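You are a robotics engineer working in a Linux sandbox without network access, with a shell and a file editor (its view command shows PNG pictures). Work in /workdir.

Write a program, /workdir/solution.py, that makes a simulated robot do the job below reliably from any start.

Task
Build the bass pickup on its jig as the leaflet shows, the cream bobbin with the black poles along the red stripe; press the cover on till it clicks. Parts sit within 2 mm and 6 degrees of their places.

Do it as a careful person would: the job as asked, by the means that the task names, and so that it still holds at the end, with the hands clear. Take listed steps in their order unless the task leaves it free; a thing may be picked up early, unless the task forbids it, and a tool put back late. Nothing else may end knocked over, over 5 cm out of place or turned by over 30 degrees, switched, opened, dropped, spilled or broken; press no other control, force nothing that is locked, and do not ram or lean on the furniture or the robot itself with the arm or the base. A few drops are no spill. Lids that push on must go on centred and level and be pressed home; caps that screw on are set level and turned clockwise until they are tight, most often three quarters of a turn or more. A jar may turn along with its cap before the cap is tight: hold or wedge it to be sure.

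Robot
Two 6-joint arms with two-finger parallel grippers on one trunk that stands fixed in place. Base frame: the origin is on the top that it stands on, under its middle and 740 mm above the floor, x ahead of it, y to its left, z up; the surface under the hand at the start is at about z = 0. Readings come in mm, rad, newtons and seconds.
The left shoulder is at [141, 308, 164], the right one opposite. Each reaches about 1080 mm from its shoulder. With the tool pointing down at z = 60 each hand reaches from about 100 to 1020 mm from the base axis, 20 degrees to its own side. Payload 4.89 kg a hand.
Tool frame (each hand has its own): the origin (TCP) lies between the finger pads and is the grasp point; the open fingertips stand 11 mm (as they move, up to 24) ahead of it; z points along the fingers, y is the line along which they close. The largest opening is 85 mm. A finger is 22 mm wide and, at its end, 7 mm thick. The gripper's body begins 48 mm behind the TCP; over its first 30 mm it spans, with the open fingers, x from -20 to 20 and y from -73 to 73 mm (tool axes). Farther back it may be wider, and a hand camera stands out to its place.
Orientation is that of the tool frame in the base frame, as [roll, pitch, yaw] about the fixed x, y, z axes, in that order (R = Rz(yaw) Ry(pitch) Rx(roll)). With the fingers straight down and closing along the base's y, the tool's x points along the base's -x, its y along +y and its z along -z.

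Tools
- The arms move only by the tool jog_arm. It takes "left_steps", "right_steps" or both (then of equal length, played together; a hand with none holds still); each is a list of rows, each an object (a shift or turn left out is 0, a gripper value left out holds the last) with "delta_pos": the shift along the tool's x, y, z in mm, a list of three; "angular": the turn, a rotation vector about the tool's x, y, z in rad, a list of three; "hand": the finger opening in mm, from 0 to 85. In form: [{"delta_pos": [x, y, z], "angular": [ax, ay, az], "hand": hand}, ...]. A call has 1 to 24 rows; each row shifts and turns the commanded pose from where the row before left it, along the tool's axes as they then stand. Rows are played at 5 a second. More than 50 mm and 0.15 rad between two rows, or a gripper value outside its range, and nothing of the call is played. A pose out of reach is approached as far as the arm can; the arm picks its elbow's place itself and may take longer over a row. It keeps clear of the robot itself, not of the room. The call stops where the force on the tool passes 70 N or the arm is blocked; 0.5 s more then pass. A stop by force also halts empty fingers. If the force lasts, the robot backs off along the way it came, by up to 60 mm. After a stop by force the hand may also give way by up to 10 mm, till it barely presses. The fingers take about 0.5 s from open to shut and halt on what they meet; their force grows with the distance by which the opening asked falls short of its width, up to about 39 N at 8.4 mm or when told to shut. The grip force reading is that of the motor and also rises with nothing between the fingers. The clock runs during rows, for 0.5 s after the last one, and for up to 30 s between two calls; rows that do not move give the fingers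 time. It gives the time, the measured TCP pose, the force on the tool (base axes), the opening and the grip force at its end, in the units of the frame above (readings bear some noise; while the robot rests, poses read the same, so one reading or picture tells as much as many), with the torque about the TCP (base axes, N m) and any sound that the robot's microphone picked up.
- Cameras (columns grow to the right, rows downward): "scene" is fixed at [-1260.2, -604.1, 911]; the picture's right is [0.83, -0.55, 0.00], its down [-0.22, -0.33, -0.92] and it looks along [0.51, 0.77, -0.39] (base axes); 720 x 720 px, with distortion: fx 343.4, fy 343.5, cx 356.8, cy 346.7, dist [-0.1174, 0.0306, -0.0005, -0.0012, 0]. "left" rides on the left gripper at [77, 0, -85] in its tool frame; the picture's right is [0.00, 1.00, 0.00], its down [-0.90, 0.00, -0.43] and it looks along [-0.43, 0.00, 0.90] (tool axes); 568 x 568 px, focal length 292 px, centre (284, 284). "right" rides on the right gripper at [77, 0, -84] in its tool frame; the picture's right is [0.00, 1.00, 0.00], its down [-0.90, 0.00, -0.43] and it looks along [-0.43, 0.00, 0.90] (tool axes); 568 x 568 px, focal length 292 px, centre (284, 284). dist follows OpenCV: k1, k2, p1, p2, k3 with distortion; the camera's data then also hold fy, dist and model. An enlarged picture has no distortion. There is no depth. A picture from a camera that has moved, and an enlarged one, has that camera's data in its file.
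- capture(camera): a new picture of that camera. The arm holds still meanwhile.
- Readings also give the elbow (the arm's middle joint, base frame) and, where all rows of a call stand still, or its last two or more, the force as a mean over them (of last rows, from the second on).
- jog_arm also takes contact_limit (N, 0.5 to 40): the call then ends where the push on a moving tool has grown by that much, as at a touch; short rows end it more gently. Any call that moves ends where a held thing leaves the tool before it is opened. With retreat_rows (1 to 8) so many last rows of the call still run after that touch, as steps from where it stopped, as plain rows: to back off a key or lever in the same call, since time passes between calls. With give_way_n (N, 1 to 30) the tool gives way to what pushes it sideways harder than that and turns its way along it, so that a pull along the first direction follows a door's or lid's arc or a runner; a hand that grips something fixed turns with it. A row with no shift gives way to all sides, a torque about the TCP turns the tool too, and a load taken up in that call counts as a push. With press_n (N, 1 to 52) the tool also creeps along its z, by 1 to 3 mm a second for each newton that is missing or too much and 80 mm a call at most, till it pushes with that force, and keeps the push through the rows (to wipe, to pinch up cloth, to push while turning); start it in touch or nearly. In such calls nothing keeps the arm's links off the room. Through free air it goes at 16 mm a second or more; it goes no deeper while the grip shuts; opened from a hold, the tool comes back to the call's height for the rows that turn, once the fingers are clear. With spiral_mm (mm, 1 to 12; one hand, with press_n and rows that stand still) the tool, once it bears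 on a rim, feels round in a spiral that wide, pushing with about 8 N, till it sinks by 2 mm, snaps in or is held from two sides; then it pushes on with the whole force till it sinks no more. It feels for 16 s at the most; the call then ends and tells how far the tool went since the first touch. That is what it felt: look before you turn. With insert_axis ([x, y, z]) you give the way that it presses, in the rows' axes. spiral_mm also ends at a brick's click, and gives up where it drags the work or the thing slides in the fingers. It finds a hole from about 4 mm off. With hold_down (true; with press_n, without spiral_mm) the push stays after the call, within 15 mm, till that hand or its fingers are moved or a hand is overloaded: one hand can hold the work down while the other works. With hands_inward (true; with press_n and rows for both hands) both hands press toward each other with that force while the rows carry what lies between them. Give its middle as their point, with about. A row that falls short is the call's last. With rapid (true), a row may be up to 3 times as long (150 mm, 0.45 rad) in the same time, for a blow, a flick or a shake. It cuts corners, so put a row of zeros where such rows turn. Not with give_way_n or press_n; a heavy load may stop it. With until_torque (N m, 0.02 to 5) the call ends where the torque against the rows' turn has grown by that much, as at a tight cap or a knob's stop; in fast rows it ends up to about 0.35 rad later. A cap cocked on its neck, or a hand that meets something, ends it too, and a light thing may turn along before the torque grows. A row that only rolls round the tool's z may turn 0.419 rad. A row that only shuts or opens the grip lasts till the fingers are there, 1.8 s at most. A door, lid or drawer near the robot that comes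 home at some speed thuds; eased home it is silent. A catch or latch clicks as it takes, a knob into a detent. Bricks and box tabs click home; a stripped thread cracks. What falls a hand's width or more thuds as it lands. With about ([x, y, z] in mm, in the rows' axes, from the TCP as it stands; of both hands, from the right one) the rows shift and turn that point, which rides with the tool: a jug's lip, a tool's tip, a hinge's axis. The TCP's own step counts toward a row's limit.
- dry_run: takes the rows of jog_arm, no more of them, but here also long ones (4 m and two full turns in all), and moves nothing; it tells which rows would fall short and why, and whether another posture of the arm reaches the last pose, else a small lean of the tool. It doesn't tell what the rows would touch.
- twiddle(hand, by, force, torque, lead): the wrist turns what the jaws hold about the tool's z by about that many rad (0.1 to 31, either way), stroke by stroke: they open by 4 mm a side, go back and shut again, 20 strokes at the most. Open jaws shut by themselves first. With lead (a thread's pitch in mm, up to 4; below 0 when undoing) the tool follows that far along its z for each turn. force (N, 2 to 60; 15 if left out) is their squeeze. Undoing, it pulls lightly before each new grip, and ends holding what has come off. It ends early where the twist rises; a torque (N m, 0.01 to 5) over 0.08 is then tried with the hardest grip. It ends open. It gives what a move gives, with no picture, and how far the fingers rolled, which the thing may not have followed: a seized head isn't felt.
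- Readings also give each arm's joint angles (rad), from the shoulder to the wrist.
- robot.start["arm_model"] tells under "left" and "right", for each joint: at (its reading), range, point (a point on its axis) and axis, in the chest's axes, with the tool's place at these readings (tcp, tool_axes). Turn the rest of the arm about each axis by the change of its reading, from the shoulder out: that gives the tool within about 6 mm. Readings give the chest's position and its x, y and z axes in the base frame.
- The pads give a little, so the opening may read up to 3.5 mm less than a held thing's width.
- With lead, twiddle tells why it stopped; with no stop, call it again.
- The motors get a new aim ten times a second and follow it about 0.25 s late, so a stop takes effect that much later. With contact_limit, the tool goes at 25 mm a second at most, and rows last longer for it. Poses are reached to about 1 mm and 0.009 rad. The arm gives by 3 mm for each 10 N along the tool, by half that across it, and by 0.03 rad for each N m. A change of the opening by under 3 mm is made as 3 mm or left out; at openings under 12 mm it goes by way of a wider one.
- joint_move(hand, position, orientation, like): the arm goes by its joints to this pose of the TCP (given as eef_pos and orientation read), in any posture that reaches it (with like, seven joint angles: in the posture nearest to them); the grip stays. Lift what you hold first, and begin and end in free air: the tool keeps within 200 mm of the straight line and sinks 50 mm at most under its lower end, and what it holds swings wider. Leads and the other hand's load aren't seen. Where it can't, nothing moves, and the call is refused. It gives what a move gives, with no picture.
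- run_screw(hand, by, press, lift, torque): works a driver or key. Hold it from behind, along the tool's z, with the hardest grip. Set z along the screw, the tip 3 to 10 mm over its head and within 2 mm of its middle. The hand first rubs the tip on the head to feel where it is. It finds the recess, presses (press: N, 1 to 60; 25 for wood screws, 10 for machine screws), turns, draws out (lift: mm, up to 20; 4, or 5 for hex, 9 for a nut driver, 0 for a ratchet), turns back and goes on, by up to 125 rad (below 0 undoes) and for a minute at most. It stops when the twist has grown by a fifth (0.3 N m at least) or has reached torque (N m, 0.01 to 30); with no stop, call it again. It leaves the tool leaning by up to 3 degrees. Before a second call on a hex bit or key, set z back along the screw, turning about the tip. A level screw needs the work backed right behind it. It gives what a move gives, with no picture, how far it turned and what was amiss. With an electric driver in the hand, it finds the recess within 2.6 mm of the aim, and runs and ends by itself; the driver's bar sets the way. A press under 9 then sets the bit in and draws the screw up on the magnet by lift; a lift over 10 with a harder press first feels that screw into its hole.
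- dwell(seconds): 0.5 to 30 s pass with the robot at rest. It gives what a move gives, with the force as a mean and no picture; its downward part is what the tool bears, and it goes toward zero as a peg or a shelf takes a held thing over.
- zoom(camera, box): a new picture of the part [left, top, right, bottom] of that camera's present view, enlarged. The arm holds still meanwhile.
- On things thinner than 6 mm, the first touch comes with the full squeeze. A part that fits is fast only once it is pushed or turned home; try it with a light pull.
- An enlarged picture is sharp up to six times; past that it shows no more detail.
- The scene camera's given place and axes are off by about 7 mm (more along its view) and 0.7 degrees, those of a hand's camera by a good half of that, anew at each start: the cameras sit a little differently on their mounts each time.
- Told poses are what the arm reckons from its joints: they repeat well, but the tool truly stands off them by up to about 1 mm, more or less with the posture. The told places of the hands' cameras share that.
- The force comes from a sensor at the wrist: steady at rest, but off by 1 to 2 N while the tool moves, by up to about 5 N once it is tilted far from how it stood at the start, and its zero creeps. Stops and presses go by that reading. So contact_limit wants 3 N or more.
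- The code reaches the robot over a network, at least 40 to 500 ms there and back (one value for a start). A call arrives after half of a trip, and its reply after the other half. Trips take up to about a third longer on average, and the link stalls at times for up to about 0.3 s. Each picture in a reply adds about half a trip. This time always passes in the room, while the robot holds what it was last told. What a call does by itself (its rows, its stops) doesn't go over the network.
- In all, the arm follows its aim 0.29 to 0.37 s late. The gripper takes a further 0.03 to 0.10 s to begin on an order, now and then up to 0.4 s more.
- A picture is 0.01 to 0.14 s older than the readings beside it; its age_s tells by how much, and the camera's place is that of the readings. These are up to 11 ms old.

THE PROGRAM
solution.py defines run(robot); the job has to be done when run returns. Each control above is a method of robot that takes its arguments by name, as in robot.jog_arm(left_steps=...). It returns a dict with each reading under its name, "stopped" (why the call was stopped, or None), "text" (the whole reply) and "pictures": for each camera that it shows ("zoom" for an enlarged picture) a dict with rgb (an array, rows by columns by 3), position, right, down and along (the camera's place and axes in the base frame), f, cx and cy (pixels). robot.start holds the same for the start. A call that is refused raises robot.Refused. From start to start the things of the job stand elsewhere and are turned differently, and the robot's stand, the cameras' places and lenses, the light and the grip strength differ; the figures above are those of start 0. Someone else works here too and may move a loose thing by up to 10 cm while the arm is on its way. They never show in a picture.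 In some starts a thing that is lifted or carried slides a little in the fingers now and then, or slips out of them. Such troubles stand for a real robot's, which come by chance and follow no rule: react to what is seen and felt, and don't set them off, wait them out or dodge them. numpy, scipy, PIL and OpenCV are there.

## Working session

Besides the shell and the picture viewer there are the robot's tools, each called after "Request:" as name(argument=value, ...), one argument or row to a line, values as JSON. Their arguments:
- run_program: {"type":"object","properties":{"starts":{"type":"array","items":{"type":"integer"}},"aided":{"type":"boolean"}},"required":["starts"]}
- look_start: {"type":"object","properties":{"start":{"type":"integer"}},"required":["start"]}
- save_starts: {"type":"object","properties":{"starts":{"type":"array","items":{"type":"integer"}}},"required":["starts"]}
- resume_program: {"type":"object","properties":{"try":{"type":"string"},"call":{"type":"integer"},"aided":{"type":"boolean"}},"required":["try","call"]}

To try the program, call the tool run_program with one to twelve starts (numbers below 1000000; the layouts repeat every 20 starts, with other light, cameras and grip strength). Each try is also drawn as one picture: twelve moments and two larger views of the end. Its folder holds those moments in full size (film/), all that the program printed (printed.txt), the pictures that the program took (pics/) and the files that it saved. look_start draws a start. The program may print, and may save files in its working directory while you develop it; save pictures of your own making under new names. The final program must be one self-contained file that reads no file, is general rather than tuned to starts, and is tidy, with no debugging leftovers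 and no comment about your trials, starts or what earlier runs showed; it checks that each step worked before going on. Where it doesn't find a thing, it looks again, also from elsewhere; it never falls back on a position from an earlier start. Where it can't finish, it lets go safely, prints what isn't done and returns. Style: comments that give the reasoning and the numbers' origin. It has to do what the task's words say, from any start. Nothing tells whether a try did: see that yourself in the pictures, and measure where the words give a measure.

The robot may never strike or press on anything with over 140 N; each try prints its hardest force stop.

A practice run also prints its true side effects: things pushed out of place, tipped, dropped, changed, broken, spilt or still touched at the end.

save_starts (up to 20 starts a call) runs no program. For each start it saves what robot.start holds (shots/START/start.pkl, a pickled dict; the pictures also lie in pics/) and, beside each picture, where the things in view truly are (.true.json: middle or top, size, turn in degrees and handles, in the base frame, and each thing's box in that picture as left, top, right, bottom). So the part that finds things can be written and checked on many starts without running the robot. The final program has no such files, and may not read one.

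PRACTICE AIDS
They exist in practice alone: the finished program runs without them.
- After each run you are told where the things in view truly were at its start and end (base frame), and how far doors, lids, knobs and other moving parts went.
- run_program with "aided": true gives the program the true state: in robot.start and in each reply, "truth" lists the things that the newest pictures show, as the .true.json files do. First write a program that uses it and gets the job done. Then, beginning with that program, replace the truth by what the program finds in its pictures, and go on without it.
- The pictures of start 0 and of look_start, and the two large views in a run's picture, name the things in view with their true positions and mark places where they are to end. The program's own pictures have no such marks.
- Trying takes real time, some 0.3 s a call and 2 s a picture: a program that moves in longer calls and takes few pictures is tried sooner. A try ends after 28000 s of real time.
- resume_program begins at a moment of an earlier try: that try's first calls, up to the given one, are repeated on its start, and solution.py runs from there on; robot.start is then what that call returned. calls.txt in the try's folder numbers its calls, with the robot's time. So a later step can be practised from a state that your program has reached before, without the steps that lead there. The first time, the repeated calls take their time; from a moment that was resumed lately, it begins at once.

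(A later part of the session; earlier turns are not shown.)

Request:
run_program(
  starts=[200,201,202,203,204,205,206,207,208,209,210,211],
)

```text
start 200: the program ran to its end; ended at 754 s after 486 calls; force stops 0; side effects: none; picture: runs/035_start200/film.png
truly, at the start (base frame, mm): brass baseplate middle [310.0, 225.0, 22.0], turned -90.0 degrees; cream wound bobbin middle [290.0, 70.0, 16.0], turned -93.0 degrees; black pole piece middle [246.0, 329.0, 9.0], turned -68.0 degrees; black pole piece middle [290.0, 317.0, 9.0], turned 93.0 degrees; black wound bobbin middle [340.0, 70.0, 16.0], turned -87.0 degrees; silver pole piece middle [286.0, -228.0, 9.0], turned -149.0 degrees; silver pole piece middle [326.0, -207.0, 9.0], turned -51.0 degrees; pickup cover middle [317.0, -132.0, 14.0], turned -21.0 degrees; leaflet middle [493.0, 65.0, 133.0], turned -91.0 degrees; board wiper middle [750.0, 0.0, 75.0], turned -10.0 degrees; blue parts board middle [235.0, 70.0, 9.0], turned -90.0 degrees; pickup jig middle [205.0, 70.0, 23.0], turned -90.0 degrees; drum key middle [729.0, 399.0, 66.0], turned -70.0 degrees; drum tension gauge middle [760.0, 260.0, 112.0], turned -90.0 degrees
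truly, at the end (base frame, mm): brass baseplate middle [205.0, 69.0, 34.0], turned -90.0 degrees; cream wound bobbin middle [194.0, 70.0, 39.0], turned -90.0 degrees; black pole piece middle [194.0, 79.0, 41.0], turned -25.0 degrees; black pole piece middle [194.0, 60.0, 41.0], turned -136.0 degrees; black pole piece middle [194.0, 98.0, 41.0], turned -13.0 degrees; black pole piece middle [194.0, 41.0, 41.0], turned 5.0 degrees; black wound bobbin middle [217.0, 70.0, 39.0], turned -90.0 degrees; silver pole piece middle [217.0, 79.0, 41.0], turned -157.0 degrees; silver pole piece middle [217.0, 41.0, 41.0], turned -80.0 degrees; silver pole piece middle [217.0, 98.0, 41.0], turned 57.0 degrees; silver pole piece middle [217.0, 60.0, 41.0], turned 13.0 degrees; pickup cover middle [205.0, 69.0, 43.0], turned -90.0 degrees
the bobbin is no longer where it was; trying again
The pickup is built.

start 201: the program ran to its end; ended at 909 s after 472 calls; force stops 0; side effects: none; picture: runs/035_start201/film.png
truly, at the start (base frame, mm): brass baseplate middle [360.0, 175.0, 22.0], turned -90.0 degrees; cream wound bobbin middle [340.0, 20.0, 16.0], turned -93.0 degrees; black pole piece middle [289.0, 222.0, 18.0], turned 175.0 degrees; black wound bobbin middle [417.0, -18.0, 16.0], turned 69.0 degrees; silver pole piece middle [301.0, 127.0, 18.0], turned 28.0 degrees; pickup cover middle [344.0, -125.0, 14.0], turned -74.0 degrees; leaflet middle [563.0, 9.0, 133.0], turned -91.0 degrees; blue parts board middle [285.0, 20.0, 9.0], turned -90.0 degrees; pickup jig middle [255.0, 20.0, 23.0], turned -90.0 degrees; glockenspiel middle [840.0, 650.0, 80.0], turned -90.0 degrees; drum tension gauge middle [810.0, 210.0, 112.0], turned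 -90.0 degrees
truly, at the end (base frame, mm): brass baseplate middle [256.0, 20.0, 34.0], turned -90.0 degrees; cream wound bobbin middle [244.0, 20.0, 39.0], turned -90.0 degrees; black pole piece middle [244.0, 49.0, 41.0], turned 33.0 degrees; black pole piece middle [244.0, -8.0, 41.0], turned -57.0 degrees; black pole piece middle [244.0, 11.0, 41.0], turned -89.0 degrees; black pole piece middle [244.0, 30.0, 41.0], turned 103.0 degrees; black wound bobbin middle [268.0, 20.0, 39.0], turned -90.0 degrees; silver pole piece middle [268.0, 10.0, 41.0], turned -12.0 degrees; silver pole piece middle [268.0, 49.0, 41.0], turned 74.0 degrees; silver pole piece middle [268.0, 30.0, 41.0], turned -117.0 degrees; silver pole piece middle [267.0, -9.0, 41.0], turned 19.0 degrees; pickup cover middle [256.0, 20.0, 43.0], turned -90.0 degrees
the pole is no longer where it was; trying again
The pickup is built.

start 202: the program ran to its end; ended at 636 s after 544 calls; force stops 0; side effects: none; picture: runs/035_start202/film.png
truly, at the start (base frame, mm): brass baseplate middle [360.0, 175.0, 22.0], turned -90.0 degrees; cream wound bobbin middle [340.0, 20.0, 16.0], turned -93.0 degrees; black wound bobbin middle [390.0, 20.0, 16.0], turned -87.0 degrees; pickup cover middle [347.0, -174.0, 14.0], turned -18.0 degrees; leaflet middle [550.0, 24.0, 133.0], turned -90.0 degrees; board wiper middle [800.0, -50.0, 75.0], turned -10.0 degrees; drum key middle [779.0, 349.0, 66.0], turned -70.0 degrees; drum tension gauge middle [810.0, 210.0, 112.0], turned -90.0 degrees; blue parts board middle [285.0, 20.0, 9.0], turned -90.0 degrees; pickup jig middle [255.0, 20.0, 23.0], turned -90.0 degrees
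truly, at the end (base frame, mm): brass baseplate middle [255.0, 20.0, 34.0], turned -90.0 degrees; cream wound bobbin middle [244.0, 20.0, 39.0], turned -90.0 degrees; black pole piece middle [244.0, 30.0, 41.0], turned -81.0 degrees; black pole piece middle [244.0, 10.0, 41.0], turned 123.0 degrees; black pole piece middle [244.0, -9.0, 41.0], turned -31.0 degrees; black pole piece middle [244.0, 48.0, 41.0], turned 165.0 degrees; black wound bobbin middle [267.0, 20.0, 39.0], turned -90.0 degrees; silver pole piece middle [268.0, 10.0, 41.0], turned -8.0 degrees; silver pole piece middle [267.0, 48.0, 41.0], turned -98.0 degrees; silver pole piece middle [267.0, 29.0, 41.0], turned 79.0 degrees; silver pole piece middle [267.0, -8.0, 41.0], turned 154.0 degrees; pickup cover middle [255.0, 20.0, 43.0], turned -90.0 degrees
the right arm did not reach its goal; trying again
The pickup is built.

start 203: the program ran to its end; ended at 874 s after 612 calls; force stops 0; side effects: none; picture: runs/035_start203/film.png
truly, at the start (base frame, mm): brass baseplate middle [310.0, 225.0, 22.0], turned -90.0 degrees; cream wound bobbin middle [346.0, -27.0, 16.0], turned 21.0 degrees; black pole piece middle [232.0, 312.0, 5.0], turned 180.0 degrees; black wound bobbin middle [373.0, 89.0, 16.0], turned -92.0 degrees; pickup cover middle [287.0, -139.0, 14.0], turned 174.0 degrees; leaflet middle [508.0, 79.0, 133.0], turned -89.0 degrees; blue parts board middle [235.0, 70.0, 9.0], turned -90.0 degrees; pickup jig middle [205.0, 70.0, 23.0], turned -90.0 degrees; drum key middle [729.0, 399.0, 66.0], turned -70.0 degrees; drum tension gauge middle [760.0, 260.0, 112.0], turned -90.0 degrees
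truly, at the end (base frame, mm): brass baseplate middle [205.0, 69.0, 34.0], turned -90.0 degrees; cream wound bobbin middle [194.0, 69.0, 39.0], turned -90.0 degrees; black pole piece middle [193.0, 41.0, 41.0], turned -80.0 degrees; black pole piece middle [194.0, 98.0, 41.0], turned -11.0 degrees; black pole piece middle [193.0, 79.0, 41.0], turned -12.0 degrees; black pole piece middle [194.0, 60.0, 41.0], turned 100.0 degrees; black wound bobbin middle [217.0, 69.0, 39.0], turned -90.0 degrees; silver pole piece middle [217.0, 60.0, 41.0], turned -31.0 degrees; silver pole piece middle [217.0, 41.0, 41.0], turned -34.0 degrees; silver pole piece middle [217.0, 79.0, 41.0], turned -10.0 degrees; silver pole piece middle [217.0, 98.0, 41.0], turned 144.0 degrees; pickup cover middle [205.0, 69.0, 43.0], turned 90.0 degrees
stopped in row 7 (left hand): the held thing left the tool; the commanded pose is now the measured one; trying again
The pickup is built.

start 204: the program ran to its end; ended at 907 s after 529 calls; force stops 0; side effects: none; picture: runs/035_start204/film.png
truly, at the start (base frame, mm): brass baseplate middle [310.0, 125.0, 22.0], turned -90.0 degrees; cream wound bobbin middle [290.0, -30.0, 16.0], turned -93.0 degrees; black wound bobbin middle [328.0, -156.0, 16.0], turned 10.0 degrees; leaflet middle [510.0, -23.0, 133.0], turned -88.0 degrees; drum tension gauge middle [760.0, 160.0, 112.0], turned -90.0 degrees; board wiper middle [750.0, -100.0, 75.0], turned -10.0 degrees; drum key middle [729.0, 299.0, 66.0], turned -70.0 degrees
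truly, at the end (base frame, mm): brass baseplate middle [205.0, -30.0, 34.0], turned -90.0 degrees; cream wound bobbin middle [193.0, -30.0, 39.0], turned -90.0 degrees; black pole piece middle [193.0, -40.0, 41.0], turned 33.0 degrees; black pole piece middle [193.0, -59.0, 41.0], turned 61.0 degrees; black pole piece middle [194.0, -2.0, 41.0], turned 112.0 degrees; black pole piece middle [193.0, -21.0, 41.0], turned -82.0 degrees; black wound bobbin middle [217.0, -31.0, 39.0], turned -90.0 degrees; silver pole piece middle [217.0, -21.0, 41.0], turned -180.0 degrees; silver pole piece middle [217.0, -40.0, 41.0], turned 20.0 degrees; silver pole piece middle [217.0, -59.0, 41.0], turned -85.0 degrees; silver pole piece middle [217.0, -2.0, 41.0], turned 147.0 degrees; pickup cover middle [205.0, -30.0, 43.0], turned 90.0 degrees
The pickup is built.

start 205: the program ran to its end; ended at 591 s after 448 calls; force stops 0; side effects: none; picture: runs/035_start205/film.png
truly, at the start (base frame, mm): brass baseplate middle [410.0, 225.0, 22.0], turned -90.0 degrees; cream wound bobbin middle [398.0, 85.0, 16.0], turned 92.0 degrees; black pole piece middle [341.0, 208.0, 18.0], turned 136.0 degrees; black pole piece middle [278.0, 337.0, 9.0], turned 172.0 degrees; black wound bobbin middle [460.0, 31.0, 16.0], turned 112.0 degrees; pickup cover middle [444.0, -90.0, 14.0], turned -176.0 degrees; leaflet middle [614.0, -28.0, 133.0], turned -91.0 degrees; board wiper middle [850.0, 0.0, 75.0], turned -10.0 degrees; blue parts board middle [335.0, 70.0, 9.0], turned -90.0 degrees; pickup jig middle [305.0, 70.0, 23.0], turned -90.0 degrees
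truly, at the end (base frame, mm): brass baseplate middle [305.0, 70.0, 34.0], turned -90.0 degrees; cream wound bobbin middle [293.0, 70.0, 39.0], turned -90.0 degrees; black pole piece middle [293.0, 80.0, 41.0], turned -79.0 degrees; black pole piece middle [293.0, 61.0, 41.0], turned 71.0 degrees; black pole piece middle [293.0, 99.0, 41.0], turned 101.0 degrees; black pole piece middle [293.0, 42.0, 41.0], turned 79.0 degrees; black wound bobbin middle [316.0, 70.0, 39.0], turned -90.0 degrees; silver pole piece middle [316.0, 99.0, 41.0], turned 17.0 degrees; silver pole piece middle [316.0, 61.0, 41.0], turned 13.0 degrees; silver pole piece middle [317.0, 80.0, 41.0], turned -167.0 degrees; silver pole piece middle [316.0, 42.0, 41.0], turned -60.0 degrees; pickup cover middle [305.0, 70.0, 43.0], turned 90.0 degrees
The pickup is built.

start 206: the program ran to its end; ended at 615 s after 466 calls; force stops 0; side effects: none; picture: runs/035_start206/film.png
truly, at the start (base frame, mm): brass baseplate middle [410.0, 125.0, 22.0], turned -90.0 degrees; cream wound bobbin middle [390.0, -30.0, 16.0], turned -93.0 degrees; black pole piece middle [354.0, -187.0, 18.0], turned 19.0 degrees; black pole piece middle [338.0, 80.0, 18.0], turned 40.0 degrees; black wound bobbin middle [467.0, -79.0, 16.0], turned 71.0 degrees; silver pole piece middle [322.0, -300.0, 9.0], turned -48.0 degrees; silver pole piece middle [443.0, -295.0, 9.0], turned -52.0 degrees; pickup cover middle [441.0, -177.0, 14.0], turned 24.0 degrees; leaflet middle [610.0, -36.0, 133.0], turned -89.0 degrees; drum tension gauge middle [860.0, 160.0, 112.0], turned -90.0 degrees; drum key middle [829.0, 299.0, 66.0], turned -70.0 degrees; blue parts board middle [335.0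, -30.0, 9.0], turned -90.0 degrees; pickup jig middle [305.0, -30.0, 23.0], turned -90.0 degrees
truly, at the end (base frame, mm): brass baseplate middle [306.0, -30.0, 34.0], turned -90.0 degrees; cream wound bobbin middle [294.0, -30.0, 39.0], turned -90.0 degrees; black pole piece middle [294.0, -58.0, 41.0], turned -58.0 degrees; black pole piece middle [294.0, -1.0, 41.0], turned 84.0 degrees; black pole piece middle [294.0, -39.0, 41.0], turned 98.0 degrees; black pole piece middle [294.0, -20.0, 41.0], turned 83.0 degrees; black wound bobbin middle [317.0, -30.0, 39.0], turned -90.0 degrees; silver pole piece middle [317.0, -2.0, 41.0], turned -79.0 degrees; silver pole piece middle [317.0, -40.0, 41.0], turned 40.0 degrees; silver pole piece middle [317.0, -21.0, 41.0], turned 85.0 degrees; silver pole piece middle [317.0, -59.0, 41.0], turned 37.0 degrees; pickup cover middle [306.0, -30.0, 43.0], turned -90.0 degrees
The pickup is built.

start 207: the program ran to its end; ended at 789 s after 539 calls; force stops 0; side effects: none; picture: runs/035_start207/film.png
truly, at the start (base frame, mm): brass baseplate middle [410.0, 175.0, 22.0], turned -90.0 degrees; cream wound bobbin middle [458.0, -10.0, 16.0], turned 58.0 degrees; black pole piece middle [375.0, 298.0, 9.0], turned -162.0 degrees; black wound bobbin middle [440.0, -108.0, 16.0], turned -87.0 degrees; silver pole piece middle [369.0, 90.0, 18.0], turned -52.0 degrees; pickup cover middle [374.0, -154.0, 14.0], turned -112.0 degrees; drum key middle [829.0, 349.0, 66.0], turned -70.0 degrees; leaflet middle [603.0, 48.0, 133.0], turned -90.0 degrees; drum tension gauge middle [860.0, 210.0, 112.0], turned -90.0 degrees; board wiper middle [850.0, -50.0, 75.0], turned -10.0 degrees
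truly, at the end (base frame, mm): brass baseplate middle [306.0, 20.0, 34.0], turned -90.0 degrees; cream wound bobbin middle [294.0, 20.0, 39.0], turned -90.0 degrees; black pole piece middle [294.0, 11.0, 41.0], turned -13.0 degrees; black pole piece middle [294.0, 29.0, 41.0], turned -79.0 degrees; black pole piece middle [294.0, 49.0, 41.0], turned -55.0 degrees; black pole piece middle [294.0, -8.0, 41.0], turned 104.0 degrees; black wound bobbin middle [317.0, 20.0, 39.0], turned -90.0 degrees; silver pole piece middle [317.0, -9.0, 41.0], turned -32.0 degrees; silver pole piece middle [317.0, 48.0, 41.0], turned -8.0 degrees; silver pole piece middle [317.0, 10.0, 41.0], turned 34.0 degrees; silver pole piece middle [317.0, 29.0, 41.0], turned 105.0 degrees; pickup cover middle [306.0, 20.0, 43.0], turned -90.0 degrees
The pickup is built.

start 208: the program ran to its end; ended at 834 s after 518 calls; force stops 0; side effects: none; picture: runs/035_start208/film.png
truly, at the start (base frame, mm): brass baseplate middle [410.0, 225.0, 22.0], turned -90.0 degrees; cream wound bobbin middle [390.0, 70.0, 16.0], turned -93.0 degrees; black pole piece middle [329.0, 256.0, 18.0], turned 176.0 degrees; black pole piece middle [366.0, 141.0, 18.0], turned 117.0 degrees; black wound bobbin middle [440.0, 70.0, 16.0], turned -87.0 degrees; silver pole piece middle [296.0, 167.0, 18.0], turned -126.0 degrees; silver pole piece middle [335.0, 214.0, 18.0], turned 75.0 degrees; pickup cover middle [447.0, -102.0, 14.0], turned 78.0 degrees; leaflet middle [601.0, 12.0, 133.0], turned -89.0 degrees; blue parts board middle [335.0, 70.0, 9.0], turned -90.0 degrees; pickup jig middle [305.0, 70.0, 23.0], turned -90.0 degrees; drum key middle [829.0, 399.0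, 66.0], turned -70.0 degrees
truly, at the end (base frame, mm): brass baseplate middle [305.0, 70.0, 34.0], turned -90.0 degrees; cream wound bobbin middle [294.0, 70.0, 39.0], turned -90.0 degrees; black pole piece middle [294.0, 42.0, 41.0], turned -65.0 degrees; black pole piece middle [294.0, 80.0, 41.0], turned 83.0 degrees; black pole piece middle [294.0, 61.0, 41.0], turned -37.0 degrees; black pole piece middle [294.0, 99.0, 41.0], turned 31.0 degrees; black wound bobbin middle [317.0, 70.0, 39.0], turned -90.0 degrees; silver pole piece middle [317.0, 61.0, 41.0], turned 55.0 degrees; silver pole piece middle [317.0, 99.0, 41.0], turned -168.0 degrees; silver pole piece middle [317.0, 42.0, 41.0], turned -171.0 degrees; silver pole piece middle [318.0, 80.0, 41.0], turned 9.0 degrees; pickup cover middle [305.0, 70.0, 43.0], turned 90.0 degrees
The pickup is built.

start 209: the program ran to its end; ended at 657 s after 419 calls; force stops 0; side effects: none; picture: runs/035_start209/film.png
truly, at the start (base frame, mm): brass baseplate middle [410.0, 225.0, 22.0], turned -90.0 degrees; cream wound bobbin middle [390.0, 70.0, 16.0], turned -93.0 degrees; black pole piece middle [365.0, 197.0, 18.0], turned 160.0 degrees; black pole piece middle [407.0, 326.0, 9.0], turned 19.0 degrees; black wound bobbin middle [446.0, 22.0, 16.0], turned -100.0 degrees; silver pole piece middle [330.0, 269.0, 18.0], turned 174.0 degrees; pickup cover middle [440.0, -138.0, 14.0], turned 8.0 degrees; leaflet middle [609.0, 62.0, 133.0], turned -91.0 degrees; blue parts board middle [335.0, 70.0, 9.0], turned -90.0 degrees; pickup jig middle [305.0, 70.0, 23.0], turned -90.0 degrees; drum key middle [829.0, 399.0, 66.0], turned -70.0 degrees
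truly, at the end (base frame, mm): brass baseplate middle [306.0, 69.0, 34.0], turned -90.0 degrees; cream wound bobbin middle [294.0, 69.0, 39.0], turned -90.0 degrees; black pole piece middle [294.0, 60.0, 41.0], turned 80.0 degrees; black pole piece middle [294.0, 79.0, 41.0], turned 97.0 degrees; black pole piece middle [294.0, 98.0, 41.0], turned 34.0 degrees; black pole piece middle [294.0, 41.0, 41.0], turned -78.0 degrees; black wound bobbin middle [317.0, 69.0, 39.0], turned -90.0 degrees; silver pole piece middle [317.0, 79.0, 41.0], turned -159.0 degrees; silver pole piece middle [317.0, 41.0, 41.0], turned 79.0 degrees; silver pole piece middle [317.0, 60.0, 41.0], turned 59.0 degrees; silver pole piece middle [317.0, 98.0, 41.0], turned 165.0 degrees; pickup cover middle [306.0, 69.0, 43.0], turned -90.0 degrees
The pickup is built.

start 210: the program ran to its end; ended at 777 s after 530 calls; force stops 0; side effects: none; picture: runs/035_start210/film.png
truly, at the start (base frame, mm): brass baseplate middle [360.0, 225.0, 22.0], turned -90.0 degrees; cream wound bobbin middle [340.0, 70.0, 16.0], turned -93.0 degrees; black pole piece middle [300.0, 273.0, 18.0], turned 51.0 degrees; black pole piece middle [187.0, 292.0, 18.0], turned 81.0 degrees; black pole piece middle [285.0, -37.0, 18.0], turned -61.0 degrees; black wound bobbin middle [390.0, 70.0, 16.0], turned -87.0 degrees; silver pole piece middle [191.0, -194.0, 9.0], turned -160.0 degrees; silver pole piece middle [315.0, -27.0, 18.0], turned -107.0 degrees; silver pole piece middle [229.0, -29.0, 18.0], turned -65.0 degrees; pickup cover middle [329.0, -115.0, 14.0], turned -136.0 degrees; leaflet middle [564.0, 97.0, 133.0], turned -88.0 degrees; pickup jig middle [255.0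, 70.0, 23.0], turned -90.0 degrees; blue parts board middle [285.0, 70.0, 9.0], turned -90.0 degrees; drum key middle [779.0, 399.0, 66.0], turned -70.0 degrees
truly, at the end (base frame, mm): brass baseplate middle [255.0, 70.0, 34.0], turned -90.0 degrees; cream wound bobbin middle [244.0, 71.0, 39.0], turned -90.0 degrees; black pole piece middle [244.0, 80.0, 41.0], turned 149.0 degrees; black pole piece middle [244.0, 61.0, 41.0], turned -55.0 degrees; black pole piece middle [243.0, 42.0, 41.0], turned 11.0 degrees; black pole piece middle [244.0, 99.0, 41.0], turned -11.0 degrees; black wound bobbin middle [267.0, 71.0, 39.0], turned -89.0 degrees; silver pole piece middle [267.0, 42.0, 41.0], turned -95.0 degrees; silver pole piece middle [267.0, 80.0, 41.0], turned -124.0 degrees; silver pole piece middle [267.0, 61.0, 41.0], turned 57.0 degrees; silver pole piece middle [267.0, 99.0, 41.0], turned -107.0 degrees; pickup cover middle [255.0, 70.0, 43.0], turned -90.0 degrees
stopped in row 6 (left hand): the held thing left the tool; the commanded pose is now the measured one; trying again
The pickup is built.

start 211: the program ran to its end; ended at 817 s after 476 calls; force stops 0; side effects: none; picture: runs/035_start211/film.png
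truly, at the start (base frame, mm): brass baseplate middle [310.0, 175.0, 22.0], turned -90.0 degrees; cream wound bobbin middle [371.0, 126.0, 16.0], turned -98.0 degrees; black wound bobbin middle [340.0, 20.0, 16.0], turned -87.0 degrees; silver pole piece middle [323.0, -209.0, 18.0], turned 6.0 degrees; pickup cover middle [334.0, -114.0, 14.0], turned -170.0 degrees; drum key middle [729.0, 349.0, 66.0], turned -70.0 degrees; leaflet middle [505.0, 20.0, 133.0], turned -90.0 degrees; board wiper middle [750.0, -50.0, 75.0], turned -10.0 degrees; drum tension gauge middle [760.0, 210.0, 112.0], turned -90.0 degrees; glockenspiel middle [790.0, 650.0, 80.0], turned -90.0 degrees
truly, at the end (base frame, mm): brass baseplate middle [205.0, 20.0, 34.0], turned -90.0 degrees; cream wound bobbin middle [193.0, 20.0, 39.0], turned -90.0 degrees; black pole piece middle [193.0, 10.0, 41.0], turned -11.0 degrees; black pole piece middle [194.0, -9.0, 41.0], turned -146.0 degrees; black pole piece middle [193.0, 48.0, 41.0], turned -116.0 degrees; black pole piece middle [193.0, 29.0, 41.0], turned 100.0 degrees; black wound bobbin middle [217.0, 20.0, 39.0], turned -90.0 degrees; silver pole piece middle [217.0, 48.0, 41.0], turned -25.0 degrees; silver pole piece middle [217.0, 10.0, 41.0], turned 75.0 degrees; silver pole piece middle [217.0, 29.0, 41.0], turned 32.0 degrees; silver pole piece middle [217.0, -9.0, 41.0], turned 124.0 degrees; pickup cover middle [205.0, 20.0, 43.0], turned 91.0 degrees
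The pickup is built.
```

```bash
cd /workdir && cp solution.py final_v1.py && ls runs/035_start202 runs/035_start202/pics | head -20; cat runs/035_start202/printed.txt; head -5 runs/035_start202/calls.txt | cut -c1-300; grep -n -i "reach" runs/035_start202/calls.txt | cut -c1-300 | head; python3 - <<'EOF'
import glob,cv2,numpy as np
ims=[]
for d in sorted(glob.glob('/workdir/runs/035*')):
    f=sorted(glob.glob(d+'/pics/*.png'),key=lambda f:int(f.split('/')[-1].split('_')[0]))[-1]
    im=cv2.resize(cv2.imread(f),(400,400),interpolation=cv2.INTER_AREA); cv2.putText(im,d[-3:],(4,24),0,.8,(0,0,255),2); ims.append(im)
cv2.imwrite('/workdir/m1.png',np.vstack([np.hstack(ims[i:i+4]) for i in range(0,12,4)]))
EOF
```

```text
runs/035_start202:
calls.txt
film
film.png
pics
printed.txt
solution.py

runs/035_start202/pics:
000_left.json
000_left.png
000_right.json
000_right.png
000_scene.json
000_scene.png
006_left.json
006_left.png
009_zoom.json
009_zoom.png
011_zoom.json
the right arm did not reach its goal; trying again
The pickup is built.
1 2.7 s jog_arm
2 6.3 s jog_arm
3 9.4 s jog_arm
4 10.8 s jog_arm
5 10.9 s capture
```

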